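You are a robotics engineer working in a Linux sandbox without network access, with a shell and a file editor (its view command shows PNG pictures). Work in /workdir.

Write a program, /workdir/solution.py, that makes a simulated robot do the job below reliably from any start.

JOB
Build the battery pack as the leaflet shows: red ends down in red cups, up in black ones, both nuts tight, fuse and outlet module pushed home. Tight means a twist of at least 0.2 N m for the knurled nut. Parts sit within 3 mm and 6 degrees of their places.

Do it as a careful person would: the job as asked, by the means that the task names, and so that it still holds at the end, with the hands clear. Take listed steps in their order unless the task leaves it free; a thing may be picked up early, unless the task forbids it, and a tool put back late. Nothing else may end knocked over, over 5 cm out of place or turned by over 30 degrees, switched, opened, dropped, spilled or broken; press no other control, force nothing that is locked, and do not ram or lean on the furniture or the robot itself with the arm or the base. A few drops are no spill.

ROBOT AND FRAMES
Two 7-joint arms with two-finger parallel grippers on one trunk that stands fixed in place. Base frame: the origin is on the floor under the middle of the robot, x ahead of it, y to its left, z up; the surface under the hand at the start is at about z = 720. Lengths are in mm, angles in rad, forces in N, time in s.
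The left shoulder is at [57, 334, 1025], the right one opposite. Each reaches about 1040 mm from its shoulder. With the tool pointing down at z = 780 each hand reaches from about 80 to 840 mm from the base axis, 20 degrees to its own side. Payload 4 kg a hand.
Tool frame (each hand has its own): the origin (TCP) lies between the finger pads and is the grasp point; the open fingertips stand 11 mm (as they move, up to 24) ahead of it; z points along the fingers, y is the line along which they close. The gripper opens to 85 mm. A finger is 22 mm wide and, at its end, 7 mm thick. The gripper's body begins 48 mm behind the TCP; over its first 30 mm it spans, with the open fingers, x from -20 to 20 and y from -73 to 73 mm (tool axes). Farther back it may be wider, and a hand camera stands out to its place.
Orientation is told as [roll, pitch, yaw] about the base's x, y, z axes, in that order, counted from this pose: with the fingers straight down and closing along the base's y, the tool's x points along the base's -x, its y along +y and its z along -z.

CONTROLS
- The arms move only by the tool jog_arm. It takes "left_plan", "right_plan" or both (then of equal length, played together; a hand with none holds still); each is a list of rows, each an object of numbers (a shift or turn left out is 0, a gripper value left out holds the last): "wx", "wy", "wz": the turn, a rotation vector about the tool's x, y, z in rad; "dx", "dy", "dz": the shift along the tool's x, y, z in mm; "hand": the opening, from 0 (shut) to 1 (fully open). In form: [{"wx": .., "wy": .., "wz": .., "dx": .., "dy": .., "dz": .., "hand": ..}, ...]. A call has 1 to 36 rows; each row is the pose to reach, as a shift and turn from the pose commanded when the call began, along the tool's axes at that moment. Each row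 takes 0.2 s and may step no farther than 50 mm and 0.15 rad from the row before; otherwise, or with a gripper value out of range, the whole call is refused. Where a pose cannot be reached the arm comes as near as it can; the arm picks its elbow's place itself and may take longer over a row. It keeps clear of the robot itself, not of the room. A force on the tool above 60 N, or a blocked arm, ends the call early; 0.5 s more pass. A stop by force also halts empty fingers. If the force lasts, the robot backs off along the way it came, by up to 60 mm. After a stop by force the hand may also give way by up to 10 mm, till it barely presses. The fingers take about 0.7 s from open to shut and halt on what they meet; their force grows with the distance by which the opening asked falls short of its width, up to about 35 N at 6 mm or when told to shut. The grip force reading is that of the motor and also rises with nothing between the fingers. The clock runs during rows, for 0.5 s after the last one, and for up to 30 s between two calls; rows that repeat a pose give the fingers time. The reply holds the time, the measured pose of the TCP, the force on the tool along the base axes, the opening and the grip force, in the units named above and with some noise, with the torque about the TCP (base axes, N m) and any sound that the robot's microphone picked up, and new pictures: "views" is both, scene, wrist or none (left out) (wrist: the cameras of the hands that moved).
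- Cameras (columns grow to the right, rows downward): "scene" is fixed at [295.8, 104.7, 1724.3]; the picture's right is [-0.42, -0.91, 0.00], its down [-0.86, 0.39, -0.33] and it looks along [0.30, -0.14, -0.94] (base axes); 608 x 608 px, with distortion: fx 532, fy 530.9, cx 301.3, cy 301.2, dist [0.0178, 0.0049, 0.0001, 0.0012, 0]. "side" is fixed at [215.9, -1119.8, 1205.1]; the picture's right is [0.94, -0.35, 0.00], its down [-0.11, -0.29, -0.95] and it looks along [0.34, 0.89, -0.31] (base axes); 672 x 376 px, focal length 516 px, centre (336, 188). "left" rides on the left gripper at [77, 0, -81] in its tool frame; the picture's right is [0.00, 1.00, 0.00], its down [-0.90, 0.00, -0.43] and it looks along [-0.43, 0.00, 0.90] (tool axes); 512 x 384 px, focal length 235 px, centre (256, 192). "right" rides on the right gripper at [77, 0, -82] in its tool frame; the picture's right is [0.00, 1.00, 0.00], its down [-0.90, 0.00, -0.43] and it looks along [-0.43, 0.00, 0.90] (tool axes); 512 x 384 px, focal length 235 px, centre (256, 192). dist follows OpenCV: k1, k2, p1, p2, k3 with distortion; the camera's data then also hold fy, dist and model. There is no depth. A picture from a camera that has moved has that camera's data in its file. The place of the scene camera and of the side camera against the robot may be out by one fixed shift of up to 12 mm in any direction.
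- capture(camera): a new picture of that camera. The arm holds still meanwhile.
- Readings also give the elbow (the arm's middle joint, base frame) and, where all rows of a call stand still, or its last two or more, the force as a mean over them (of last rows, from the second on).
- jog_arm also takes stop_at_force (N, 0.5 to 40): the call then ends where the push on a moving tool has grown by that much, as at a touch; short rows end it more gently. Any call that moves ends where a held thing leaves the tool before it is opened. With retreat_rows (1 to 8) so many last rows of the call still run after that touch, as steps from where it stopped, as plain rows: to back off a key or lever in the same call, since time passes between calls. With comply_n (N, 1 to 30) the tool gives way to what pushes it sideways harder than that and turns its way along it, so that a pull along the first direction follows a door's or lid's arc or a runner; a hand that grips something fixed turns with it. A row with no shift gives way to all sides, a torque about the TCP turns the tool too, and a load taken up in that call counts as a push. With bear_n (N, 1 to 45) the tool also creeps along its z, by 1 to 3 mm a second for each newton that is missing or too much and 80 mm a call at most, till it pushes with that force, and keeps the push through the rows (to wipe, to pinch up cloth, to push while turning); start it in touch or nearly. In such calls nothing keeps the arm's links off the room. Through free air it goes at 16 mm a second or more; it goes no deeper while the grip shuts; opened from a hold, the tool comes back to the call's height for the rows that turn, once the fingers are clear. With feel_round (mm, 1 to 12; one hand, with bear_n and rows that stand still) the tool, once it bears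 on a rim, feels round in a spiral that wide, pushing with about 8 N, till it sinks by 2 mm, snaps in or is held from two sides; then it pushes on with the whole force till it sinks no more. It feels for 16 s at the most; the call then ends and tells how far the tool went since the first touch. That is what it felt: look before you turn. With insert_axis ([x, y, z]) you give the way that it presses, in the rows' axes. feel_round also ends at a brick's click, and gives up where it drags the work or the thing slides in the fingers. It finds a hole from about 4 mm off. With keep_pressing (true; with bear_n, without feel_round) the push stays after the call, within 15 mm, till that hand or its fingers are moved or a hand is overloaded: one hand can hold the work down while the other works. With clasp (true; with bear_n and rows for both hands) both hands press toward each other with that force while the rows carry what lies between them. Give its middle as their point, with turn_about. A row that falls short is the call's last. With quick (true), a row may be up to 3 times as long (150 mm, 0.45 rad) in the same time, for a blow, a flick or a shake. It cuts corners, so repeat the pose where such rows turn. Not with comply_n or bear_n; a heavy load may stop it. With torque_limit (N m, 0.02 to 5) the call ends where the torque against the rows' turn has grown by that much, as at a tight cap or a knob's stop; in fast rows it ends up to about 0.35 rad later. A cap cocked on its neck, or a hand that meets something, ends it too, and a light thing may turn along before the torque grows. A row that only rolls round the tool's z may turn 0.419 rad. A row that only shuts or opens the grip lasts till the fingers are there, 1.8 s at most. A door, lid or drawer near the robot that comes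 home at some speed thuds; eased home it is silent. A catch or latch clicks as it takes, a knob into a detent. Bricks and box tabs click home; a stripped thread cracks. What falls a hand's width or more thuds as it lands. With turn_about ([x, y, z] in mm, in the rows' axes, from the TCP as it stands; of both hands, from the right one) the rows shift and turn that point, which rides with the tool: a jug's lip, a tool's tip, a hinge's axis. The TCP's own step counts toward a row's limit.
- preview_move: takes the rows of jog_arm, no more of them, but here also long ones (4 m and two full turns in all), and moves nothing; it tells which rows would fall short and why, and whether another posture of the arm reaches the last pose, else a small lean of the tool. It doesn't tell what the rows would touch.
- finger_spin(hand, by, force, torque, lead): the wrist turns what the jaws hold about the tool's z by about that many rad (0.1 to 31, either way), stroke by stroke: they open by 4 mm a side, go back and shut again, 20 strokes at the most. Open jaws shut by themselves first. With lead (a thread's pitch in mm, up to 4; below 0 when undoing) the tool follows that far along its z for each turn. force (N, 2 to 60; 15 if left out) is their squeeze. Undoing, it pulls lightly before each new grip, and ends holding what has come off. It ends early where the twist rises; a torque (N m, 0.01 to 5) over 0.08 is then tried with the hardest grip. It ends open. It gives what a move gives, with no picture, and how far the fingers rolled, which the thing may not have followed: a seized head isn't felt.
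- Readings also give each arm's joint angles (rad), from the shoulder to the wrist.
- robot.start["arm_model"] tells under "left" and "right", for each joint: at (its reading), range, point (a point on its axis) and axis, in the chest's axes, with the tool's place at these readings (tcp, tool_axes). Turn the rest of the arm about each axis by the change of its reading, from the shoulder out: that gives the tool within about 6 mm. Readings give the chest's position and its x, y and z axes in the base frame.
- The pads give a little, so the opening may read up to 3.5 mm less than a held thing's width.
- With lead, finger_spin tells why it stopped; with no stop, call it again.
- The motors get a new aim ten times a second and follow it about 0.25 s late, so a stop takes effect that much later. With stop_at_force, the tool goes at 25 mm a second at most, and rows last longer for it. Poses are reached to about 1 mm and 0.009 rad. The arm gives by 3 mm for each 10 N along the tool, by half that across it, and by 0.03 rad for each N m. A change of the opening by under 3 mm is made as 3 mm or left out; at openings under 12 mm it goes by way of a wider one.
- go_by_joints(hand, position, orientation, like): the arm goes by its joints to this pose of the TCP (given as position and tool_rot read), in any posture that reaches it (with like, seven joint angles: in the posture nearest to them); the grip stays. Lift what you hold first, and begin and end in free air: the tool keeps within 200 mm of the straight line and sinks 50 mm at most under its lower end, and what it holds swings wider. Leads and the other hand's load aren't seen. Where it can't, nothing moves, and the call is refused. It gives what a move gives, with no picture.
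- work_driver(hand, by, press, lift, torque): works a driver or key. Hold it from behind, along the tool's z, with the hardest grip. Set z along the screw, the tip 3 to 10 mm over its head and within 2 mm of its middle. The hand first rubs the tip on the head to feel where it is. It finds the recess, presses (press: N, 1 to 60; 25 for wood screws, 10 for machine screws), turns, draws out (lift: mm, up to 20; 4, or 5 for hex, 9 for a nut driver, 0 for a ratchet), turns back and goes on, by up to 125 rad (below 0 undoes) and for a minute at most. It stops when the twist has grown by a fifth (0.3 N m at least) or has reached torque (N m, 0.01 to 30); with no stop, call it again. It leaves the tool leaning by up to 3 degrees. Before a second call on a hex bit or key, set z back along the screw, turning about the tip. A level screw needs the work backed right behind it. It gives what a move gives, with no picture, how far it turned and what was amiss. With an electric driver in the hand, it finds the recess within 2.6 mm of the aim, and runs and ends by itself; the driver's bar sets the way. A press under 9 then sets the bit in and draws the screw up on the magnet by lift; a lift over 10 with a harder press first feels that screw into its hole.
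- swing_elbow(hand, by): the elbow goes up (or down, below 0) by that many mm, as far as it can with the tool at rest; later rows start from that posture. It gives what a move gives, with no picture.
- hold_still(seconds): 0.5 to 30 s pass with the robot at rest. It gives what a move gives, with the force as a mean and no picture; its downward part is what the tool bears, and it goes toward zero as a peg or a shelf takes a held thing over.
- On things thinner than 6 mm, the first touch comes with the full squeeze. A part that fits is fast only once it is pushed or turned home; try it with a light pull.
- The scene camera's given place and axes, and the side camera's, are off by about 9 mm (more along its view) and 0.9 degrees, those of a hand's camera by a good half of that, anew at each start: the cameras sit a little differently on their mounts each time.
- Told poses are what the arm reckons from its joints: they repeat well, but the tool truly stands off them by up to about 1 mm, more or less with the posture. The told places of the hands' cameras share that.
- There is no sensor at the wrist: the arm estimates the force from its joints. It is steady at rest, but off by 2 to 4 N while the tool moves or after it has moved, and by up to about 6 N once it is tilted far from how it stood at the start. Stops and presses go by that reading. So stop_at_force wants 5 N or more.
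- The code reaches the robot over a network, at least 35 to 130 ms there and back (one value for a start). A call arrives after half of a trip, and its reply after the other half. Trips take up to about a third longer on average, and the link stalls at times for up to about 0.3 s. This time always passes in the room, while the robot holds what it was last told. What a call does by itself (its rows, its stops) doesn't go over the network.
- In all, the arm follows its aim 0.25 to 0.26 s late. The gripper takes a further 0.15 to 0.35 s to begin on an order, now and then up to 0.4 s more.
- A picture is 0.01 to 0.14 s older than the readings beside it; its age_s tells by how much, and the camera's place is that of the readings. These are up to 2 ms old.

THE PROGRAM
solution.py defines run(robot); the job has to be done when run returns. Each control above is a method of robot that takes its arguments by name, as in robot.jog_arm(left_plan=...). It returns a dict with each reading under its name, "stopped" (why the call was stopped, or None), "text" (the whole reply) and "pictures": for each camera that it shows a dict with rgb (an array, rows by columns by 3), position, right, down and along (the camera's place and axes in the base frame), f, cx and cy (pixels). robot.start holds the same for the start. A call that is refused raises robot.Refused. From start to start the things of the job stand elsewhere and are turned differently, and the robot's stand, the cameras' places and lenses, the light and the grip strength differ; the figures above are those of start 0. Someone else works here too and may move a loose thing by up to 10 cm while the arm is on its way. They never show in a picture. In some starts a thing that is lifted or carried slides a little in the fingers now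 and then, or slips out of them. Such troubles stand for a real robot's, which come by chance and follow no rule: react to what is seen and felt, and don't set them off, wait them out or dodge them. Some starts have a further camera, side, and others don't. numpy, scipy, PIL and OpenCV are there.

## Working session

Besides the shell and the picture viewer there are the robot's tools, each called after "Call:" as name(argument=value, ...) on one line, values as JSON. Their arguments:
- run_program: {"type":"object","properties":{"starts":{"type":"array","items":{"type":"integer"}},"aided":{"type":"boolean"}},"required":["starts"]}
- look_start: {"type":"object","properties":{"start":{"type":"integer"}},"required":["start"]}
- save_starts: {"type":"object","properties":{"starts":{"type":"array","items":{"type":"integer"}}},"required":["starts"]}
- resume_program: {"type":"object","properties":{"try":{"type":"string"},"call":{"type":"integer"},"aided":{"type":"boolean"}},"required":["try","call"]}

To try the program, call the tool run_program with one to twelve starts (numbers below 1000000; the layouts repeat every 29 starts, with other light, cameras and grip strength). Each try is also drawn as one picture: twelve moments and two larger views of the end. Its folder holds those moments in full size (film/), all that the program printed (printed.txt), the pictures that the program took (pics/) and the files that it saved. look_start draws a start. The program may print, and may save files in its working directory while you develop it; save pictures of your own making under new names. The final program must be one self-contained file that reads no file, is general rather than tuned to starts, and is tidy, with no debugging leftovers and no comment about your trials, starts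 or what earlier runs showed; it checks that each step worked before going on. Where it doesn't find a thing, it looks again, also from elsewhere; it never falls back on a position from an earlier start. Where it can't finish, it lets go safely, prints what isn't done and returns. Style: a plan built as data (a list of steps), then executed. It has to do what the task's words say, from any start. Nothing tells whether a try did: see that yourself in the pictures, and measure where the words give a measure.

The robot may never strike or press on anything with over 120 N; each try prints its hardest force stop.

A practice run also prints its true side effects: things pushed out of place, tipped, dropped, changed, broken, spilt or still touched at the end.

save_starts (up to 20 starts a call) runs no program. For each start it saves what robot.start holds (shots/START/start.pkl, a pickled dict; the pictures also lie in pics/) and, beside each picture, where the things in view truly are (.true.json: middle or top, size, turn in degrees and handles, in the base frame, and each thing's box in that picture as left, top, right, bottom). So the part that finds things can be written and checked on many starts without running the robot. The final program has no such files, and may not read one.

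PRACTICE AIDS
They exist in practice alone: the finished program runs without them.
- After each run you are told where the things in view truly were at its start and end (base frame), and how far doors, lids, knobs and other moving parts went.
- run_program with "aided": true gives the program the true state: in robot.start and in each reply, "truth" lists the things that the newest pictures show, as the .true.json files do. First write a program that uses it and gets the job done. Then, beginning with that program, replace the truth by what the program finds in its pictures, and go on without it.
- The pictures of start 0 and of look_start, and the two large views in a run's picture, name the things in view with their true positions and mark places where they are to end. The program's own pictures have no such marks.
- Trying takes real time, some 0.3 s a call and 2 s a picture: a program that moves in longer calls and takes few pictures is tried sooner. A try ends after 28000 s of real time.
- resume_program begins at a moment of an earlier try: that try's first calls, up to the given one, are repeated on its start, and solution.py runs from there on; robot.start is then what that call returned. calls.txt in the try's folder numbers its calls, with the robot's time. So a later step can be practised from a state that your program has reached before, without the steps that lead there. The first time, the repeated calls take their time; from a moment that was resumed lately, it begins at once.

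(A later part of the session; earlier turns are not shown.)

View /workdir/v/a.png

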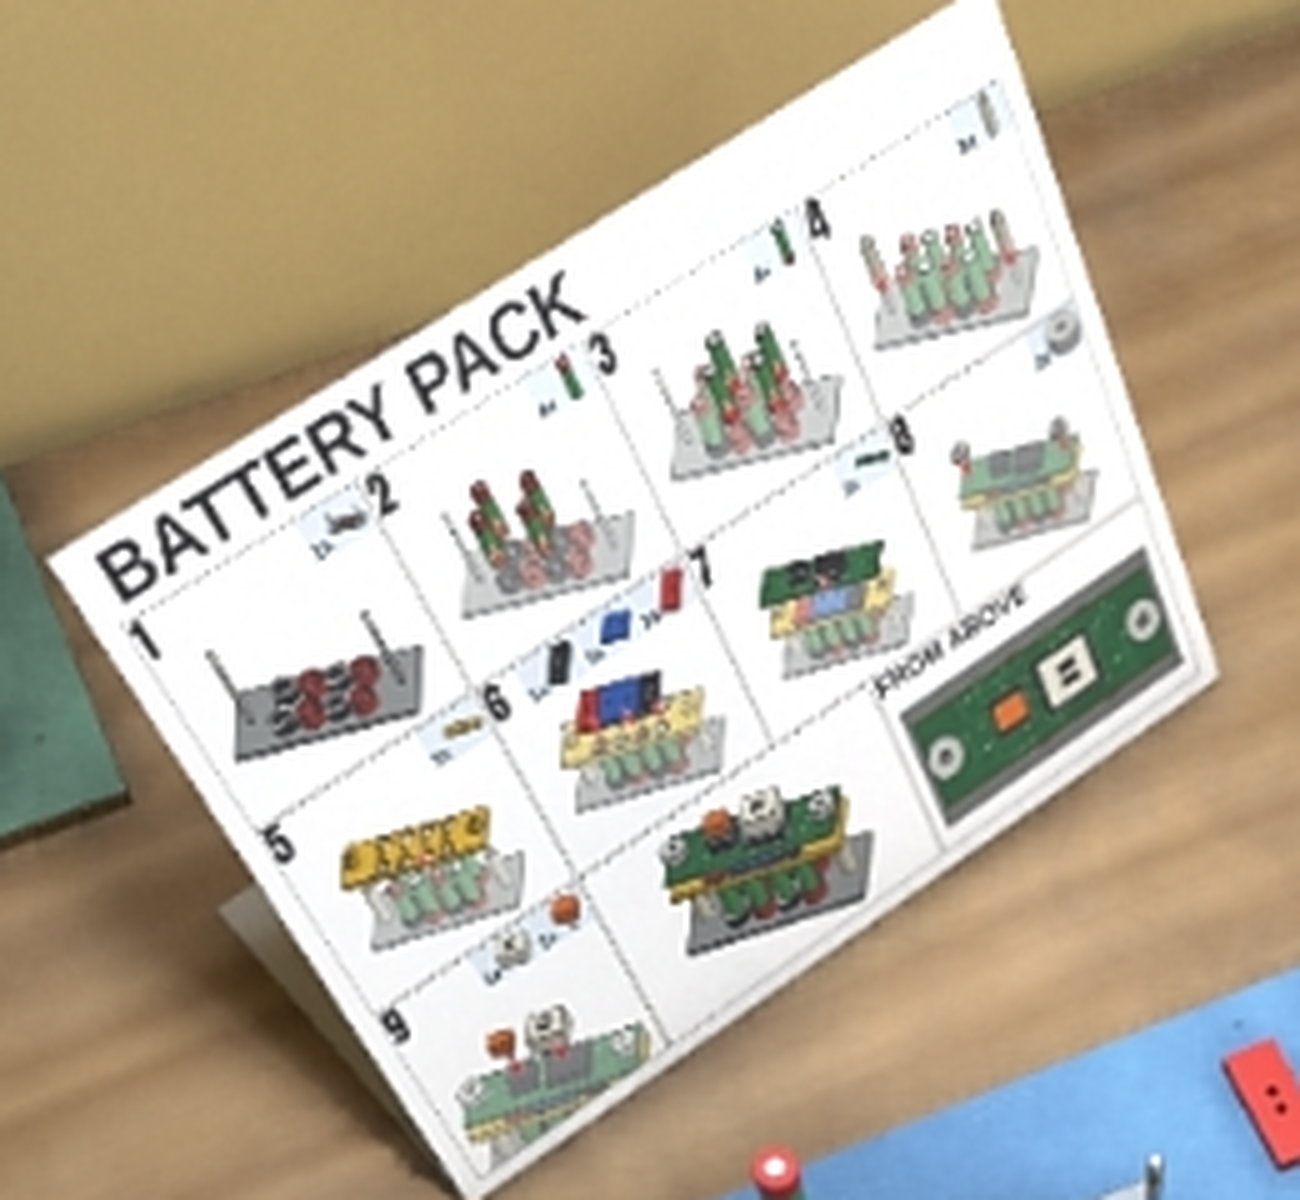

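View /workdir/v/b.png

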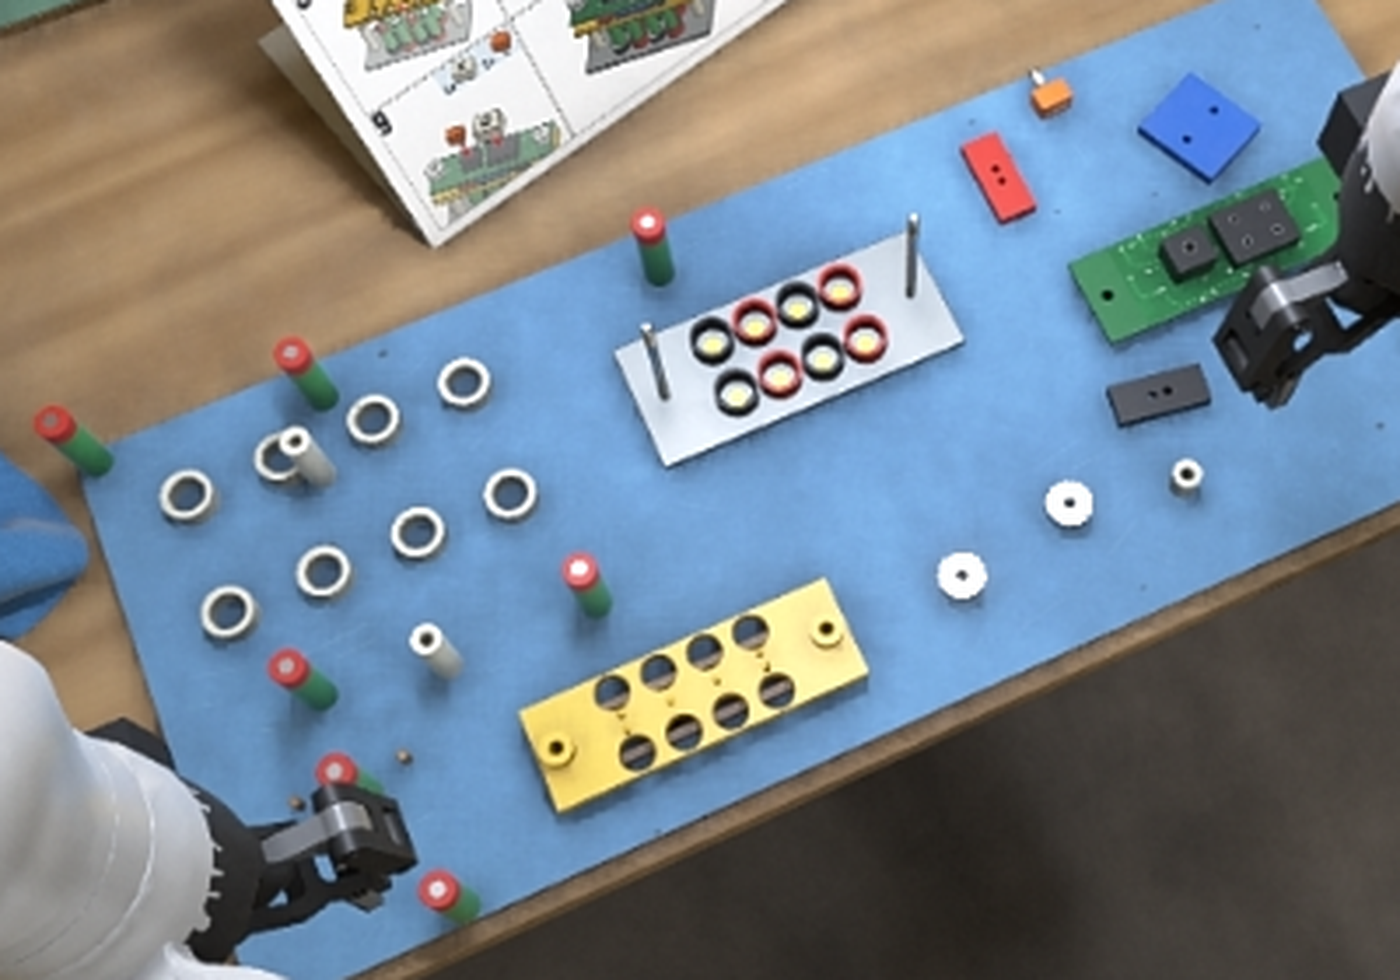

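```bash
cd /workdir; python3 -c "
from PIL import Image
for g in range(0,20,4):
    W=Image.new('RGB',(1216,1216))
    for i in range(4):
        W.paste(Image.open(f'shots/{g+i}/pics/000_scene.png'),((i%2)*608,(i//2)*608))
    W.save(f'v/m{g//4}.png')
"
python3 - <<'E'
import json,glob
for s in range(20):
    t=json.load(open(f'/workdir/shots/{s}/pics/000_scene.true.json'))['things']
    print('---',s)
    for x in t: print('  ',x['name'],x['centre'],x['size'],x['yaw'],x['tilt'],x['foot_top_z'])
E
```

```text
--- 0
   lithium cell [638.0, 276.0, 764.0] [18.0, 18.0, 65.0] 136.0 0 [732.0, 797.0]
   lithium cell [821.0, 348.0, 764.0] [18.0, 18.0, 65.0] -117.0 0 [732.0, 797.0]
   lithium cell [576.0, 271.0, 764.0] [18.0, 18.0, 65.0] -151.0 0 [732.0, 797.0]
   lithium cell [624.0, 120.0, 764.0] [18.0, 18.0, 65.0] -120.0 0 [732.0, 797.0]
   lithium cell [499.0, 244.0, 764.0] [18.0, 18.0, 65.0] 104.0 0 [732.0, 797.0]
   lithium cell [566.0, 393.0, 729.0] [18.0, 18.0, 65.0] -179.0 90 [716.0, 742.0]
   lithium cell [806.0, 218.0, 764.0] [18.0, 18.0, 65.0] -4.0 0 [732.0, 797.0]
   lithium cell [799.0, 10.0, 764.0] [18.0, 18.0, 65.0] 70.0 0 [732.0, 797.0]
   spacer sleeve [625.0, 207.0, 760.0] [16.0, 16.0, 55.0] -143.0 0 [732.0, 787.0]
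   spacer sleeve [760.0, 234.0, 760.0] [16.0, 16.0, 55.0] -135.0 0 [732.0, 787.0]
   cell holder [550.0, 90.0, 750.0] [180.0, 59.0, 20.0] -90.0 0 [740.0, 760.0]
   red link [770.0, -200.0, 737.0] [24.0, 56.0, 10.0] -90.0 0 [732.0, 742.0]
   blue link [750.0, -327.0, 737.0] [51.0, 56.0, 10.0] 114.0 0 [732.0, 742.0]
   black link [603.0, -222.0, 737.0] [24.0, 56.0, 10.0] 171.0 0 [732.0, 742.0]
   protection board [670.0, -300.0, 752.0] [180.0, 57.0, 24.0] -90.0 0 [740.0, 764.0]
   knurled nut [550.0, -70.0, 739.0] [26.0, 26.0, 15.0] -90.0 0 [732.0, 747.0]
--- 1
   lithium cell [540.0, 287.0, 764.0] [18.0, 18.0, 65.0] -154.0 0 [732.0, 797.0]
   lithium cell [768.0, 280.0, 764.0] [18.0, 18.0, 65.0] 167.0 0 [732.0, 797.0]
   lithium cell [822.0, 269.0, 764.0] [18.0, 18.0, 65.0] 157.0 0 [732.0, 797.0]
   lithium cell [822.0, 64.0, 764.0] [18.0, 18.0, 65.0] -80.0 0 [732.0, 797.0]
   lithium cell [607.0, 123.0, 764.0] [18.0, 18.0, 65.0] 90.0 0 [732.0, 797.0]
   lithium cell [815.0, 110.0, 764.0] [18.0, 18.0, 65.0] -86.0 0 [732.0, 797.0]
   lithium cell [499.0, 267.0, 764.0] [18.0, 18.0, 65.0] 44.0 0 [732.0, 797.0]
   lithium cell [597.0, -136.0, 764.0] [18.0, 18.0, 65.0] 113.0 0 [732.0, 797.0]
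   spacer sleeve [676.0, 164.0, 760.0] [16.0, 16.0, 55.0] 78.0 0 [732.0, 787.0]
   spacer sleeve [642.0, 240.0, 760.0] [16.0, 16.0, 55.0] 2.0 0 [732.0, 787.0]
   cell holder [550.0, 40.0, 750.0] [180.0, 59.0, 20.0] -90.0 0 [740.0, 760.0]
   red link [612.0, -193.0, 737.0] [24.0, 56.0, 10.0] -83.0 0 [732.0, 742.0]
   blue link [754.0, -286.0, 737.0] [51.0, 56.0, 10.0] -101.0 0 [732.0, 742.0]
   black link [762.0, -375.0, 737.0] [24.0, 56.0, 10.0] -62.0 0 [732.0, 742.0]
   protection board [670.0, -350.0, 752.0] [180.0, 57.0, 24.0] -90.0 0 [740.0, 764.0]
   knurled nut [531.0, -314.0, 739.0] [26.0, 26.0, 15.0] 153.0 0 [732.0, 747.0]
--- 2
   lithium cell [753.0, 322.0, 764.0] [18.0, 18.0, 65.0] -37.0 0 [732.0, 797.0]
   lithium cell [497.0, 178.0, 764.0] [18.0, 18.0, 65.0] 8.0 0 [732.0, 797.0]
   lithium cell [633.0, 201.0, 764.0] [18.0, 18.0, 65.0] 30.0 0 [732.0, 797.0]
   lithium cell [846.0, -92.0, 752.0] [18.0, 18.0, 65.0] -124.0 0 [720.0, 785.0]
   lithium cell [697.0, 224.0, 764.0] [18.0, 18.0, 65.0] 57.0 0 [732.0, 797.0]
   lithium cell [637.0, 287.0, 764.0] [18.0, 18.0, 65.0] -126.0 0 [732.0, 797.0]
   lithium cell [810.0, 195.0, 764.0] [18.0, 18.0, 65.0] -37.0 0 [732.0, 797.0]
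   lithium cell [663.0, 121.0, 764.0] [18.0, 18.0, 65.0] -136.0 0 [732.0, 797.0]
   spacer sleeve [519.0, 238.0, 760.0] [16.0, 16.0, 55.0] 83.0 0 [732.0, 787.0]
   spacer sleeve [561.0, 352.0, 760.0] [16.0, 16.0, 55.0] 64.0 0 [732.0, 787.0]
   cell holder [550.0, 90.0, 750.0] [180.0, 59.0, 20.0] -90.0 0 [740.0, 760.0]
   red link [721.0, -172.0, 737.0] [24.0, 56.0, 10.0] -93.0 0 [732.0, 742.0]
   blue link [770.0, -270.0, 737.0] [51.0, 56.0, 10.0] -90.0 0 [732.0, 742.0]
   black link [770.0, -340.0, 737.0] [24.0, 56.0, 10.0] -90.0 0 [732.0, 742.0]
   protection board [670.0, -300.0, 752.0] [180.0, 57.0, 24.0] -90.0 0 [740.0, 764.0]
   knurled nut [550.0, -70.0, 739.0] [26.0, 26.0, 15.0] -90.0 0 [732.0, 747.0]
--- 3
   lithium cell [656.0, 180.0, 764.0] [18.0, 18.0, 65.0] -65.0 0 [732.0, 797.0]
   lithium cell [864.0, 73.0, 729.0] [18.0, 18.0, 65.0] 89.0 90 [716.0, 742.0]
   lithium cell [637.0, 144.0, 764.0] [18.0, 18.0, 65.0] 5.0 0 [732.0, 797.0]
   lithium cell [637.0, -46.0, 764.0] [18.0, 18.0, 65.0] -92.0 0 [732.0, 797.0]
   lithium cell [630.0, 58.0, 764.0] [18.0, 18.0, 65.0] -161.0 0 [732.0, 797.0]
   lithium cell [741.0, 195.0, 764.0] [18.0, 18.0, 65.0] -122.0 0 [732.0, 797.0]
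   lithium cell [556.0, 251.0, 764.0] [18.0, 18.0, 65.0] -39.0 0 [732.0, 797.0]
   lithium cell [845.0, -205.0, 752.0] [18.0, 18.0, 65.0] 54.0 0 [720.0, 785.0]
   spacer sleeve [744.0, 62.0, 760.0] [16.0, 16.0, 55.0] -58.0 0 [732.0, 787.0]
   spacer sleeve [615.0, 94.0, 760.0] [16.0, 16.0, 55.0] 140.0 0 [732.0, 787.0]
   cell holder [550.0, -10.0, 750.0] [180.0, 59.0, 20.0] -90.0 0 [740.0, 760.0]
   red link [718.0, -271.0, 737.0] [24.0, 56.0, 10.0] 75.0 0 [732.0, 742.0]
   blue link [751.0, -371.0, 737.0] [51.0, 56.0, 10.0] 79.0 0 [732.0, 742.0]
   black link [770.0, -440.0, 737.0] [24.0, 56.0, 10.0] -90.0 0 [732.0, 742.0]
   protection board [670.0, -400.0, 752.0] [180.0, 57.0, 24.0] -90.0 0 [740.0, 764.0]
   knurled nut [821.0, -314.0, 739.0] [26.0, 26.0, 15.0] -10.0 0 [732.0, 747.0]
--- 4
   lithium cell [629.0, 290.0, 764.0] [18.0, 18.0, 65.0] 81.0 0 [732.0, 797.0]
   lithium cell [503.0, 188.0, 764.0] [18.0, 18.0, 65.0] -132.0 0 [732.0, 797.0]
   lithium cell [809.0, 122.0, 764.0] [18.0, 18.0, 65.0] 0.0 0 [732.0, 797.0]
   lithium cell [614.0, -92.0, 764.0] [18.0, 18.0, 65.0] 45.0 0 [732.0, 797.0]
   lithium cell [866.0, 239.0, 729.0] [18.0, 18.0, 65.0] -87.0 90 [716.0, 742.0]
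   lithium cell [580.0, 209.0, 764.0] [18.0, 18.0, 65.0] -87.0 0 [732.0, 797.0]
   lithium cell [651.0, 179.0, 764.0] [18.0, 18.0, 65.0] -133.0 0 [732.0, 797.0]
   lithium cell [824.0, -4.0, 764.0] [18.0, 18.0, 65.0] -18.0 0 [732.0, 797.0]
   spacer sleeve [497.0, 128.0, 760.0] [16.0, 16.0, 55.0] 66.0 0 [732.0, 787.0]
   spacer sleeve [643.0, 112.0, 760.0] [16.0, 16.0, 55.0] -68.0 0 [732.0, 787.0]
   cell holder [550.0, 40.0, 750.0] [180.0, 59.0, 20.0] -90.0 0 [740.0, 760.0]
   red link [736.0, -227.0, 737.0] [24.0, 56.0, 10.0] -152.0 0 [732.0, 742.0]
   blue link [770.0, -320.0, 737.0] [51.0, 56.0, 10.0] -90.0 0 [732.0, 742.0]
   black link [770.0, -390.0, 737.0] [24.0, 56.0, 10.0] -90.0 0 [732.0, 742.0]
   protection board [670.0, -350.0, 752.0] [180.0, 57.0, 24.0] -90.0 0 [740.0, 764.0]
   knurled nut [564.0, -223.0, 739.0] [26.0, 26.0, 15.0] -2.0 0 [732.0, 747.0]
--- 5
   lithium cell [748.0, 160.0, 764.0] [18.0, 18.0, 65.0] -33.0 0 [732.0, 797.0]
   lithium cell [813.0, 151.0, 764.0] [18.0, 18.0, 65.0] -21.0 0 [732.0, 797.0]
   lithium cell [828.0, 220.0, 764.0] [18.0, 18.0, 65.0] 148.0 0 [732.0, 797.0]
   lithium cell [789.0, -201.0, 764.0] [18.0, 18.0, 65.0] 38.0 0 [732.0, 797.0]
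   lithium cell [702.0, 293.0, 729.0] [18.0, 18.0, 65.0] -180.0 90 [716.0, 742.0]
   lithium cell [527.0, 232.0, 764.0] [18.0, 18.0, 65.0] -78.0 0 [732.0, 797.0]
   lithium cell [651.0, 88.0, 764.0] [18.0, 18.0, 65.0] -168.0 0 [732.0, 797.0]
   lithium cell [629.0, 2.0, 764.0] [18.0, 18.0, 65.0] -44.0 0 [732.0, 797.0]
   spacer sleeve [613.0, 234.0, 760.0] [16.0, 16.0, 55.0] -74.0 0 [732.0, 787.0]
   spacer sleeve [492.0, -91.0, 760.0] [16.0, 16.0, 55.0] 17.0 0 [732.0, 787.0]
   cell holder [550.0, -10.0, 750.0] [180.0, 59.0, 20.0] -90.0 0 [740.0, 760.0]
   red link [599.0, -230.0, 737.0] [24.0, 56.0, 10.0] 2.0 0 [732.0, 742.0]
   blue link [770.0, -370.0, 737.0] [51.0, 56.0, 10.0] -90.0 0 [732.0, 742.0]
   black link [770.0, -440.0, 737.0] [24.0, 56.0, 10.0] -90.0 0 [732.0, 742.0]
   protection board [670.0, -400.0, 752.0] [180.0, 57.0, 24.0] -90.0 0 [740.0, 764.0]
   knurled nut [511.0, -477.0, 739.0] [26.0, 26.0, 15.0] 35.0 0 [732.0, 747.0]
--- 6
   lithium cell [862.0, 21.0, 735.0] [18.0, 18.0, 65.0] 135.0 101 [718.0, 752.0]
   lithium cell [844.0, 117.0, 752.0] [18.0, 18.0, 65.0] 7.0 0 [720.0, 785.0]
   lithium cell [655.0, 99.0, 764.0] [18.0, 18.0, 65.0] -30.0 0 [732.0, 797.0]
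   lithium cell [825.0, -168.0, 764.0] [18.0, 18.0, 65.0] -58.0 0 [732.0, 797.0]
   lithium cell [542.0, 59.0, 764.0] [18.0, 18.0, 65.0] 98.0 0 [732.0, 797.0]
   lithium cell [658.0, 178.0, 764.0] [18.0, 18.0, 65.0] 118.0 0 [732.0, 797.0]
   lithium cell [585.0, 179.0, 764.0] [18.0, 18.0, 65.0] -53.0 0 [732.0, 797.0]
   lithium cell [863.0, -205.0, 752.0] [18.0, 18.0, 65.0] -171.0 0 [720.0, 785.0]
   spacer sleeve [541.0, 207.0, 760.0] [16.0, 16.0, 55.0] 73.0 0 [732.0, 787.0]
   spacer sleeve [659.0, 33.0, 760.0] [16.0, 16.0, 55.0] -8.0 0 [732.0, 787.0]
   cell holder [550.0, -60.0, 750.0] [180.0, 59.0, 20.0] -90.0 0 [740.0, 760.0]
   red link [630.0, -270.0, 737.0] [24.0, 56.0, 10.0] 42.0 0 [732.0, 742.0]
   blue link [770.0, -420.0, 737.0] [51.0, 56.0, 10.0] -90.0 0 [732.0, 742.0]
   black link [590.0, -386.0, 737.0] [24.0, 56.0, 10.0] 21.0 0 [732.0, 742.0]
   protection board [670.0, -450.0, 752.0] [180.0, 57.0, 24.0] -90.0 0 [740.0, 764.0]
   knurled nut [550.0, -220.0, 739.0] [26.0, 26.0, 15.0] -90.0 0 [732.0, 747.0]
--- 7
   lithium cell [740.0, 278.0, 764.0] [18.0, 18.0, 65.0] -141.0 0 [732.0, 797.0]
   lithium cell [501.0, 294.0, 764.0] [18.0, 18.0, 65.0] -26.0 0 [732.0, 797.0]
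   lithium cell [633.0, 346.0, 764.0] [18.0, 18.0, 65.0] 66.0 0 [732.0, 797.0]
   lithium cell [820.0, 0.0, 764.0] [18.0, 18.0, 65.0] -39.0 0 [732.0, 797.0]
   lithium cell [716.0, 393.0, 729.0] [18.0, 18.0, 65.0] -1.0 90 [716.0, 742.0]
   lithium cell [680.0, 173.0, 764.0] [18.0, 18.0, 65.0] 57.0 0 [732.0, 797.0]
   lithium cell [552.0, 259.0, 764.0] [18.0, 18.0, 65.0] 104.0 0 [732.0, 797.0]
   lithium cell [869.0, 136.0, 752.0] [18.0, 18.0, 65.0] 77.0 0 [720.0, 785.0]
   spacer sleeve [572.0, 211.0, 760.0] [16.0, 16.0, 55.0] -64.0 0 [732.0, 787.0]
   spacer sleeve [825.0, 292.0, 760.0] [16.0, 16.0, 55.0] 38.0 0 [732.0, 787.0]
   cell holder [550.0, 90.0, 750.0] [180.0, 59.0, 20.0] -90.0 0 [740.0, 760.0]
   red link [766.0, -171.0, 737.0] [24.0, 56.0, 10.0] -108.0 0 [732.0, 742.0]
   blue link [770.0, -270.0, 737.0] [51.0, 56.0, 10.0] -90.0 0 [732.0, 742.0]
   black link [763.0, -332.0, 737.0] [24.0, 56.0, 10.0] 99.0 0 [732.0, 742.0]
   protection board [670.0, -300.0, 752.0] [180.0, 57.0, 24.0] -90.0 0 [740.0, 764.0]
   knurled nut [512.0, -65.0, 739.0] [26.0, 26.0, 15.0] -11.0 0 [732.0, 747.0]
--- 8
   lithium cell [622.0, 203.0, 764.0] [18.0, 18.0, 65.0] -68.0 0 [732.0, 797.0]
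   lithium cell [733.0, 260.0, 764.0] [18.0, 18.0, 65.0] 120.0 0 [732.0, 797.0]
   lithium cell [660.0, 320.0, 752.0] [18.0, 18.0, 65.0] 72.0 0 [720.0, 785.0]
   lithium cell [786.0, 11.0, 764.0] [18.0, 18.0, 65.0] -43.0 0 [732.0, 797.0]
   lithium cell [510.0, 258.0, 764.0] [18.0, 18.0, 65.0] -163.0 0 [732.0, 797.0]
   lithium cell [655.0, 279.0, 764.0] [18.0, 18.0, 65.0] -174.0 0 [732.0, 797.0]
   lithium cell [673.0, 242.0, 764.0] [18.0, 18.0, 65.0] 166.0 0 [732.0, 797.0]
   lithium cell [638.0, -91.0, 764.0] [18.0, 18.0, 65.0] 83.0 0 [732.0, 797.0]
   spacer sleeve [695.0, 345.0, 727.0] [16.0, 16.0, 55.0] -6.0 90 [717.0, 738.0]
   spacer sleeve [553.0, 219.0, 760.0] [16.0, 16.0, 55.0] 135.0 0 [732.0, 787.0]
   cell holder [550.0, 40.0, 750.0] [180.0, 59.0, 20.0] -90.0 0 [740.0, 760.0]
   red link [770.0, -250.0, 737.0] [24.0, 56.0, 10.0] -90.0 0 [732.0, 742.0]
   blue link [760.0, -353.0, 737.0] [51.0, 56.0, 10.0] 89.0 0 [732.0, 742.0]
   black link [617.0, -204.0, 737.0] [24.0, 56.0, 10.0] -56.0 0 [732.0, 742.0]
   protection board [670.0, -350.0, 752.0] [180.0, 57.0, 24.0] -90.0 0 [740.0, 764.0]
   knurled nut [511.0, -296.0, 739.0] [26.0, 26.0, 15.0] 33.0 0 [732.0, 747.0]
--- 9
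   lithium cell [817.0, 119.0, 764.0] [18.0, 18.0, 65.0] -34.0 0 [732.0, 797.0]
   lithium cell [662.0, 116.0, 764.0] [18.0, 18.0, 65.0] -26.0 0 [732.0, 797.0]
   lithium cell [659.0, 226.0, 764.0] [18.0, 18.0, 65.0] -53.0 0 [732.0, 797.0]
   lithium cell [846.0, 9.0, 752.0] [18.0, 18.0, 65.0] -61.0 0 [720.0, 785.0]
   lithium cell [780.0, 120.0, 764.0] [18.0, 18.0, 65.0] 93.0 0 [732.0, 797.0]
   lithium cell [500.0, 200.0, 764.0] [18.0, 18.0, 65.0] -143.0 0 [732.0, 797.0]
   lithium cell [750.0, 154.0, 764.0] [18.0, 18.0, 65.0] -6.0 0 [732.0, 797.0]
   lithium cell [875.0, -199.0, 752.0] [18.0, 18.0, 65.0] 36.0 0 [720.0, 785.0]
   spacer sleeve [492.0, 25.0, 760.0] [16.0, 16.0, 55.0] 67.0 0 [732.0, 787.0]
   spacer sleeve [597.0, 243.0, 760.0] [16.0, 16.0, 55.0] 143.0 0 [732.0, 787.0]
   cell holder [550.0, -10.0, 750.0] [180.0, 59.0, 20.0] -90.0 0 [740.0, 760.0]
   red link [770.0, -300.0, 737.0] [24.0, 56.0, 10.0] -90.0 0 [732.0, 742.0]
   blue link [770.0, -370.0, 737.0] [51.0, 56.0, 10.0] -90.0 0 [732.0, 742.0]
   black link [770.0, -440.0, 737.0] [24.0, 56.0, 10.0] -90.0 0 [732.0, 742.0]
   protection board [670.0, -400.0, 752.0] [180.0, 57.0, 24.0] -90.0 0 [740.0, 764.0]
   knurled nut [550.0, -170.0, 739.0] [26.0, 26.0, 15.0] -90.0 0 [732.0, 747.0]
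--- 10
   lithium cell [645.0, 351.0, 764.0] [18.0, 18.0, 65.0] -141.0 0 [732.0, 797.0]
   lithium cell [871.0, 251.0, 729.0] [18.0, 18.0, 65.0] -90.0 90 [718.0, 740.0]
   lithium cell [654.0, 158.0, 764.0] [18.0, 18.0, 65.0] -119.0 0 [732.0, 797.0]
   lithium cell [802.0, -72.0, 764.0] [18.0, 18.0, 65.0] -19.0 0 [732.0, 797.0]
   lithium cell [515.0, 392.0, 729.0] [18.0, 18.0, 65.0] 179.0 90 [716.0, 742.0]
   lithium cell [518.0, 208.0, 764.0] [18.0, 18.0, 65.0] -8.0 0 [732.0, 797.0]
   lithium cell [740.0, 339.0, 764.0] [18.0, 18.0, 65.0] 72.0 0 [732.0, 797.0]
   lithium cell [636.0, 108.0, 764.0] [18.0, 18.0, 65.0] -23.0 0 [732.0, 797.0]
   spacer sleeve [531.0, 307.0, 760.0] [16.0, 16.0, 55.0] -95.0 0 [732.0, 787.0]
   spacer sleeve [754.0, 299.0, 760.0] [16.0, 16.0, 55.0] 1.0 0 [732.0, 787.0]
   cell holder [550.0, 90.0, 750.0] [180.0, 59.0, 20.0] -90.0 0 [740.0, 760.0]
   red link [578.0, -265.0, 737.0] [24.0, 56.0, 10.0] 111.0 0 [732.0, 742.0]
   blue link [770.0, -270.0, 737.0] [51.0, 56.0, 10.0] -90.0 0 [732.0, 742.0]
   black link [770.0, -340.0, 737.0] [24.0, 56.0, 10.0] -90.0 0 [732.0, 742.0]
   protection board [670.0, -300.0, 752.0] [180.0, 57.0, 24.0] -90.0 0 [740.0, 764.0]
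   knurled nut [607.0, -119.0, 739.0] [26.0, 26.0, 15.0] 1.0 0 [732.0, 747.0]
--- 11
   lithium cell [609.0, 137.0, 764.0] [18.0, 18.0, 65.0] 61.0 0 [732.0, 797.0]
   lithium cell [744.0, 116.0, 764.0] [18.0, 18.0, 65.0] -29.0 0 [732.0, 797.0]
   lithium cell [724.0, 200.0, 764.0] [18.0, 18.0, 65.0] 63.0 0 [732.0, 797.0]
   lithium cell [804.0, -179.0, 764.0] [18.0, 18.0, 65.0] -172.0 0 [732.0, 797.0]
   lithium cell [822.0, 168.0, 764.0] [18.0, 18.0, 65.0] 160.0 0 [732.0, 797.0]
   lithium cell [616.0, 175.0, 764.0] [18.0, 18.0, 65.0] -129.0 0 [732.0, 797.0]
   lithium cell [668.0, 127.0, 764.0] [18.0, 18.0, 65.0] -110.0 0 [732.0, 797.0]
   lithium cell [657.0, -168.0, 764.0] [18.0, 18.0, 65.0] -6.0 0 [732.0, 797.0]
   spacer sleeve [824.0, 79.0, 760.0] [16.0, 16.0, 55.0] 135.0 0 [732.0, 787.0]
   spacer sleeve [493.0, -67.0, 760.0] [16.0, 16.0, 55.0] 29.0 0 [732.0, 787.0]
   cell holder [550.0, -10.0, 750.0] [180.0, 59.0, 20.0] -90.0 0 [740.0, 760.0]
   red link [770.0, -300.0, 737.0] [24.0, 56.0, 10.0] -90.0 0 [732.0, 742.0]
   blue link [608.0, -242.0, 737.0] [51.0, 56.0, 10.0] 129.0 0 [732.0, 742.0]
   black link [784.0, -366.0, 737.0] [24.0, 56.0, 10.0] 128.0 0 [732.0, 742.0]
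   protection board [670.0, -400.0, 752.0] [180.0, 57.0, 24.0] -90.0 0 [740.0, 764.0]
   knurled nut [550.0, -170.0, 739.0] [26.0, 26.0, 15.0] -90.0 0 [732.0, 747.0]
--- 12
   lithium cell [677.0, 148.0, 764.0] [18.0, 18.0, 65.0] 20.0 0 [732.0, 797.0]
   lithium cell [821.0, 169.0, 764.0] [18.0, 18.0, 65.0] 51.0 0 [732.0, 797.0]
   lithium cell [679.0, 216.0, 764.0] [18.0, 18.0, 65.0] 139.0 0 [732.0, 797.0]
   lithium cell [804.0, -155.0, 764.0] [18.0, 18.0, 65.0] 154.0 0 [732.0, 797.0]
   lithium cell [791.0, 298.0, 764.0] [18.0, 18.0, 65.0] 76.0 0 [732.0, 797.0]
   lithium cell [828.0, 267.0, 764.0] [18.0, 18.0, 65.0] -12.0 0 [732.0, 797.0]
   lithium cell [509.0, 194.0, 764.0] [18.0, 18.0, 65.0] -92.0 0 [732.0, 797.0]
   lithium cell [860.0, -5.0, 752.0] [18.0, 18.0, 65.0] -95.0 0 [720.0, 785.0]
   spacer sleeve [718.0, 229.0, 760.0] [16.0, 16.0, 55.0] -48.0 0 [732.0, 787.0]
   spacer sleeve [732.0, 126.0, 760.0] [16.0, 16.0, 55.0] 67.0 0 [732.0, 787.0]
   cell holder [550.0, 40.0, 750.0] [180.0, 59.0, 20.0] -90.0 0 [740.0, 760.0]
   red link [598.0, -330.0, 737.0] [24.0, 56.0, 10.0] -133.0 0 [732.0, 742.0]
   blue link [775.0, -256.0, 737.0] [51.0, 56.0, 10.0] -49.0 0 [732.0, 742.0]
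   black link [770.0, -390.0, 737.0] [24.0, 56.0, 10.0] -90.0 0 [732.0, 742.0]
   protection board [670.0, -350.0, 752.0] [180.0, 57.0, 24.0] -90.0 0 [740.0, 764.0]
   knurled nut [550.0, -120.0, 739.0] [26.0, 26.0, 15.0] -90.0 0 [732.0, 747.0]
--- 13
   lithium cell [741.0, 205.0, 764.0] [18.0, 18.0, 65.0] -135.0 0 [732.0, 797.0]
   lithium cell [640.0, 385.0, 764.0] [18.0, 18.0, 65.0] 58.0 0 [732.0, 797.0]
   lithium cell [806.0, 359.0, 764.0] [18.0, 18.0, 65.0] -36.0 0 [732.0, 797.0]
   lithium cell [638.0, 147.0, 764.0] [18.0, 18.0, 65.0] 141.0 0 [732.0, 797.0]
   lithium cell [577.0, 256.0, 764.0] [18.0, 18.0, 65.0] -91.0 0 [732.0, 797.0]
   lithium cell [866.0, 311.0, 729.0] [18.0, 18.0, 65.0] 88.0 90 [718.0, 740.0]
   lithium cell [729.0, 397.0, 764.0] [18.0, 18.0, 65.0] 144.0 0 [732.0, 797.0]
   lithium cell [871.0, -25.0, 752.0] [18.0, 18.0, 65.0] 23.0 0 [720.0, 785.0]
   spacer sleeve [532.0, 263.0, 760.0] [16.0, 16.0, 55.0] 90.0 0 [732.0, 787.0]
   spacer sleeve [651.0, 282.0, 760.0] [16.0, 16.0, 55.0] 113.0 0 [732.0, 787.0]
   cell holder [550.0, 140.0, 750.0] [180.0, 59.0, 20.0] -90.0 0 [740.0, 760.0]
   red link [770.0, -150.0, 737.0] [24.0, 56.0, 10.0] -90.0 0 [732.0, 742.0]
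   blue link [770.0, -220.0, 737.0] [51.0, 56.0, 10.0] -90.0 0 [732.0, 742.0]
   black link [770.0, -290.0, 737.0] [24.0, 56.0, 10.0] -90.0 0 [732.0, 742.0]
   protection board [670.0, -250.0, 752.0] [180.0, 57.0, 24.0] -90.0 0 [740.0, 764.0]
   knurled nut [550.0, -20.0, 739.0] [26.0, 26.0, 15.0] -90.0 0 [732.0, 747.0]
--- 14
   lithium cell [672.0, 298.0, 764.0] [18.0, 18.0, 65.0] -172.0 0 [732.0, 797.0]
   lithium cell [544.0, 185.0, 764.0] [18.0, 18.0, 65.0] 61.0 0 [732.0, 797.0]
   lithium cell [691.0, 229.0, 764.0] [18.0, 18.0, 65.0] -120.0 0 [732.0, 797.0]
   lithium cell [677.0, 46.0, 764.0] [18.0, 18.0, 65.0] -47.0 0 [732.0, 797.0]
   lithium cell [792.0, 182.0, 764.0] [18.0, 18.0, 65.0] 140.0 0 [732.0, 797.0]
   lithium cell [668.0, 140.0, 764.0] [18.0, 18.0, 65.0] 157.0 0 [732.0, 797.0]
   lithium cell [652.0, 248.0, 764.0] [18.0, 18.0, 65.0] 62.0 0 [732.0, 797.0]
   lithium cell [822.0, 4.0, 764.0] [18.0, 18.0, 65.0] 66.0 0 [732.0, 797.0]
   spacer sleeve [600.0, 351.0, 727.0] [16.0, 16.0, 55.0] 2.0 90 [717.0, 738.0]
   spacer sleeve [827.0, 144.0, 760.0] [16.0, 16.0, 55.0] 42.0 0 [732.0, 787.0]
   cell holder [550.0, 40.0, 750.0] [180.0, 59.0, 20.0] -90.0 0 [740.0, 760.0]
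   red link [770.0, -250.0, 737.0] [24.0, 56.0, 10.0] -90.0 0 [732.0, 742.0]
   blue link [788.0, -308.0, 737.0] [51.0, 56.0, 10.0] -9.0 0 [732.0, 742.0]
   black link [770.0, -390.0, 737.0] [24.0, 56.0, 10.0] -90.0 0 [732.0, 742.0]
   protection board [670.0, -350.0, 752.0] [180.0, 57.0, 24.0] -90.0 0 [740.0, 764.0]
   knurled nut [550.0, -120.0, 739.0] [26.0, 26.0, 15.0] -90.0 0 [732.0, 747.0]
--- 15
   lithium cell [727.0, 160.0, 764.0] [18.0, 18.0, 65.0] -52.0 0 [732.0, 797.0]
   lithium cell [810.0, 154.0, 764.0] [18.0, 18.0, 65.0] -116.0 0 [732.0, 797.0]
   lithium cell [640.0, 303.0, 764.0] [18.0, 18.0, 65.0] 43.0 0 [732.0, 797.0]
   lithium cell [822.0, 74.0, 764.0] [18.0, 18.0, 65.0] 169.0 0 [732.0, 797.0]
   lithium cell [733.0, 335.0, 764.0] [18.0, 18.0, 65.0] 134.0 0 [732.0, 797.0]
   lithium cell [514.0, 227.0, 764.0] [18.0, 18.0, 65.0] 51.0 0 [732.0, 797.0]
   lithium cell [656.0, 393.0, 729.0] [18.0, 18.0, 65.0] 0.0 90 [716.0, 742.0]
   lithium cell [659.0, 110.0, 764.0] [18.0, 18.0, 65.0] 165.0 0 [732.0, 797.0]
   spacer sleeve [627.0, 252.0, 760.0] [16.0, 16.0, 55.0] -145.0 0 [732.0, 787.0]
   spacer sleeve [721.0, 254.0, 760.0] [16.0, 16.0, 55.0] -138.0 0 [732.0, 787.0]
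   cell holder [550.0, 90.0, 750.0] [180.0, 59.0, 20.0] -90.0 0 [740.0, 760.0]
   red link [789.0, -266.0, 737.0] [24.0, 56.0, 10.0] -54.0 0 [732.0, 742.0]
   blue link [626.0, -150.0, 737.0] [51.0, 56.0, 10.0] -148.0 0 [732.0, 742.0]
   black link [770.0, -340.0, 737.0] [24.0, 56.0, 10.0] -90.0 0 [732.0, 742.0]
   protection board [670.0, -300.0, 752.0] [180.0, 57.0, 24.0] -90.0 0 [740.0, 764.0]
   knurled nut [515.0, -254.0, 739.0] [26.0, 26.0, 15.0] 69.0 0 [732.0, 747.0]
--- 16
   lithium cell [791.0, 117.0, 764.0] [18.0, 18.0, 65.0] -78.0 0 [732.0, 797.0]
   lithium cell [499.0, 144.0, 764.0] [18.0, 18.0, 65.0] 86.0 0 [732.0, 797.0]
   lithium cell [592.0, 133.0, 764.0] [18.0, 18.0, 65.0] 42.0 0 [732.0, 797.0]
   lithium cell [619.0, -225.0, 764.0] [18.0, 18.0, 65.0] -128.0 0 [732.0, 797.0]
   lithium cell [649.0, 67.0, 764.0] [18.0, 18.0, 65.0] -10.0 0 [732.0, 797.0]
   lithium cell [808.0, 27.0, 764.0] [18.0, 18.0, 65.0] 31.0 0 [732.0, 797.0]
   lithium cell [501.0, 180.0, 764.0] [18.0, 18.0, 65.0] 14.0 0 [732.0, 797.0]
   lithium cell [868.0, -98.0, 752.0] [18.0, 18.0, 65.0] 9.0 0 [720.0, 785.0]
   spacer sleeve [491.0, -5.0, 760.0] [16.0, 16.0, 55.0] 106.0 0 [732.0, 787.0]
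   spacer sleeve [536.0, 145.0, 760.0] [16.0, 16.0, 55.0] 51.0 0 [732.0, 787.0]
   cell holder [550.0, -60.0, 750.0] [180.0, 59.0, 20.0] -90.0 0 [740.0, 760.0]
   red link [748.0, -330.0, 737.0] [24.0, 56.0, 10.0] 97.0 0 [732.0, 742.0]
   blue link [786.0, -426.0, 737.0] [51.0, 56.0, 10.0] -141.0 0 [732.0, 742.0]
   black link [770.0, -490.0, 737.0] [24.0, 56.0, 10.0] -90.0 0 [732.0, 742.0]
   protection board [670.0, -450.0, 752.0] [180.0, 57.0, 24.0] -90.0 0 [740.0, 764.0]
   knurled nut [539.0, -331.0, 739.0] [26.0, 26.0, 15.0] 61.0 0 [732.0, 747.0]
--- 17
   lithium cell [737.0, 342.0, 735.0] [18.0, 18.0, 65.0] -169.0 101 [716.0, 754.0]
   lithium cell [516.0, 189.0, 764.0] [18.0, 18.0, 65.0] -119.0 0 [732.0, 797.0]
   lithium cell [734.0, 181.0, 764.0] [18.0, 18.0, 65.0] 89.0 0 [732.0, 797.0]
   lithium cell [812.0, -92.0, 764.0] [18.0, 18.0, 65.0] 170.0 0 [732.0, 797.0]
   lithium cell [605.0, 139.0, 764.0] [18.0, 18.0, 65.0] 16.0 0 [732.0, 797.0]
   lithium cell [671.0, 200.0, 764.0] [18.0, 18.0, 65.0] 114.0 0 [732.0, 797.0]
   lithium cell [821.0, 174.0, 764.0] [18.0, 18.0, 65.0] 26.0 0 [732.0, 797.0]
   lithium cell [652.0, 2.0, 764.0] [18.0, 18.0, 65.0] 155.0 0 [732.0, 797.0]
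   spacer sleeve [590.0, 354.0, 727.0] [16.0, 16.0, 55.0] -153.0 90 [717.0, 738.0]
   spacer sleeve [720.0, 236.0, 760.0] [16.0, 16.0, 55.0] -165.0 0 [732.0, 787.0]
   cell holder [550.0, 40.0, 750.0] [180.0, 59.0, 20.0] -90.0 0 [740.0, 760.0]
   red link [770.0, -250.0, 737.0] [24.0, 56.0, 10.0] -90.0 0 [732.0, 742.0]
   blue link [755.0, -327.0, 737.0] [51.0, 56.0, 10.0] -30.0 0 [732.0, 742.0]
   black link [770.0, -390.0, 737.0] [24.0, 56.0, 10.0] -90.0 0 [732.0, 742.0]
   protection board [670.0, -350.0, 752.0] [180.0, 57.0, 24.0] -90.0 0 [740.0, 764.0]
   knurled nut [514.0, -282.0, 739.0] [26.0, 26.0, 15.0] -177.0 0 [732.0, 747.0]
--- 18
   lithium cell [539.0, 286.0, 764.0] [18.0, 18.0, 65.0] -146.0 0 [732.0, 797.0]
   lithium cell [758.0, 277.0, 764.0] [18.0, 18.0, 65.0] -50.0 0 [732.0, 797.0]
   lithium cell [591.0, 167.0, 764.0] [18.0, 18.0, 65.0] 39.0 0 [732.0, 797.0]
   lithium cell [843.0, 52.0, 752.0] [18.0, 18.0, 65.0] -79.0 0 [720.0, 785.0]
   lithium cell [634.0, 231.0, 764.0] [18.0, 18.0, 65.0] 26.0 0 [732.0, 797.0]
   lithium cell [656.0, 194.0, 764.0] [18.0, 18.0, 65.0] 10.0 0 [732.0, 797.0]
   lithium cell [721.0, 289.0, 764.0] [18.0, 18.0, 65.0] 179.0 0 [732.0, 797.0]
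   lithium cell [866.0, -89.0, 752.0] [18.0, 18.0, 65.0] -32.0 0 [720.0, 785.0]
   spacer sleeve [789.0, 236.0, 760.0] [16.0, 16.0, 55.0] -8.0 0 [732.0, 787.0]
   spacer sleeve [650.0, 131.0, 760.0] [16.0, 16.0, 55.0] 64.0 0 [732.0, 787.0]
   cell holder [550.0, 40.0, 750.0] [180.0, 59.0, 20.0] -90.0 0 [740.0, 760.0]
   red link [584.0, -316.0, 737.0] [24.0, 56.0, 10.0] 25.0 0 [732.0, 742.0]
   blue link [770.0, -320.0, 737.0] [51.0, 56.0, 10.0] -90.0 0 [732.0, 742.0]
   black link [770.0, -390.0, 737.0] [24.0, 56.0, 10.0] -90.0 0 [732.0, 742.0]
   protection board [670.0, -350.0, 752.0] [180.0, 57.0, 24.0] -90.0 0 [740.0, 764.0]
   knurled nut [591.0, -412.0, 739.0] [26.0, 26.0, 15.0] 112.0 0 [732.0, 747.0]
--- 19
   lithium cell [588.0, 300.0, 764.0] [18.0, 18.0, 65.0] 15.0 0 [732.0, 797.0]
   lithium cell [641.0, 196.0, 764.0] [18.0, 18.0, 65.0] 133.0 0 [732.0, 797.0]
   lithium cell [624.0, 107.0, 764.0] [18.0, 18.0, 65.0] -113.0 0 [732.0, 797.0]
   lithium cell [864.0, 78.0, 729.0] [18.0, 18.0, 65.0] -92.0 90 [716.0, 742.0]
   lithium cell [753.0, 139.0, 764.0] [18.0, 18.0, 65.0] -8.0 0 [732.0, 797.0]
   lithium cell [750.0, 207.0, 764.0] [18.0, 18.0, 65.0] -111.0 0 [732.0, 797.0]
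   lithium cell [515.0, 175.0, 764.0] [18.0, 18.0, 65.0] -138.0 0 [732.0, 797.0]
   lithium cell [668.0, 87.0, 764.0] [18.0, 18.0, 65.0] -6.0 0 [732.0, 797.0]
   spacer sleeve [653.0, 299.0, 760.0] [16.0, 16.0, 55.0] 94.0 0 [732.0, 787.0]
   spacer sleeve [788.0, 168.0, 760.0] [16.0, 16.0, 55.0] 81.0 0 [732.0, 787.0]
   cell holder [550.0, 40.0, 750.0] [180.0, 59.0, 20.0] -90.0 0 [740.0, 760.0]
   red link [621.0, -217.0, 737.0] [24.0, 56.0, 10.0] -15.0 0 [732.0, 742.0]
   blue link [770.0, -320.0, 737.0] [51.0, 56.0, 10.0] -90.0 0 [732.0, 742.0]
   black link [770.0, -390.0, 737.0] [24.0, 56.0, 10.0] -90.0 0 [732.0, 742.0]
   protection board [670.0, -350.0, 752.0] [180.0, 57.0, 24.0] -90.0 0 [740.0, 764.0]
   knurled nut [550.0, -120.0, 739.0] [26.0, 26.0, 15.0] -90.0 0 [732.0, 747.0]
```

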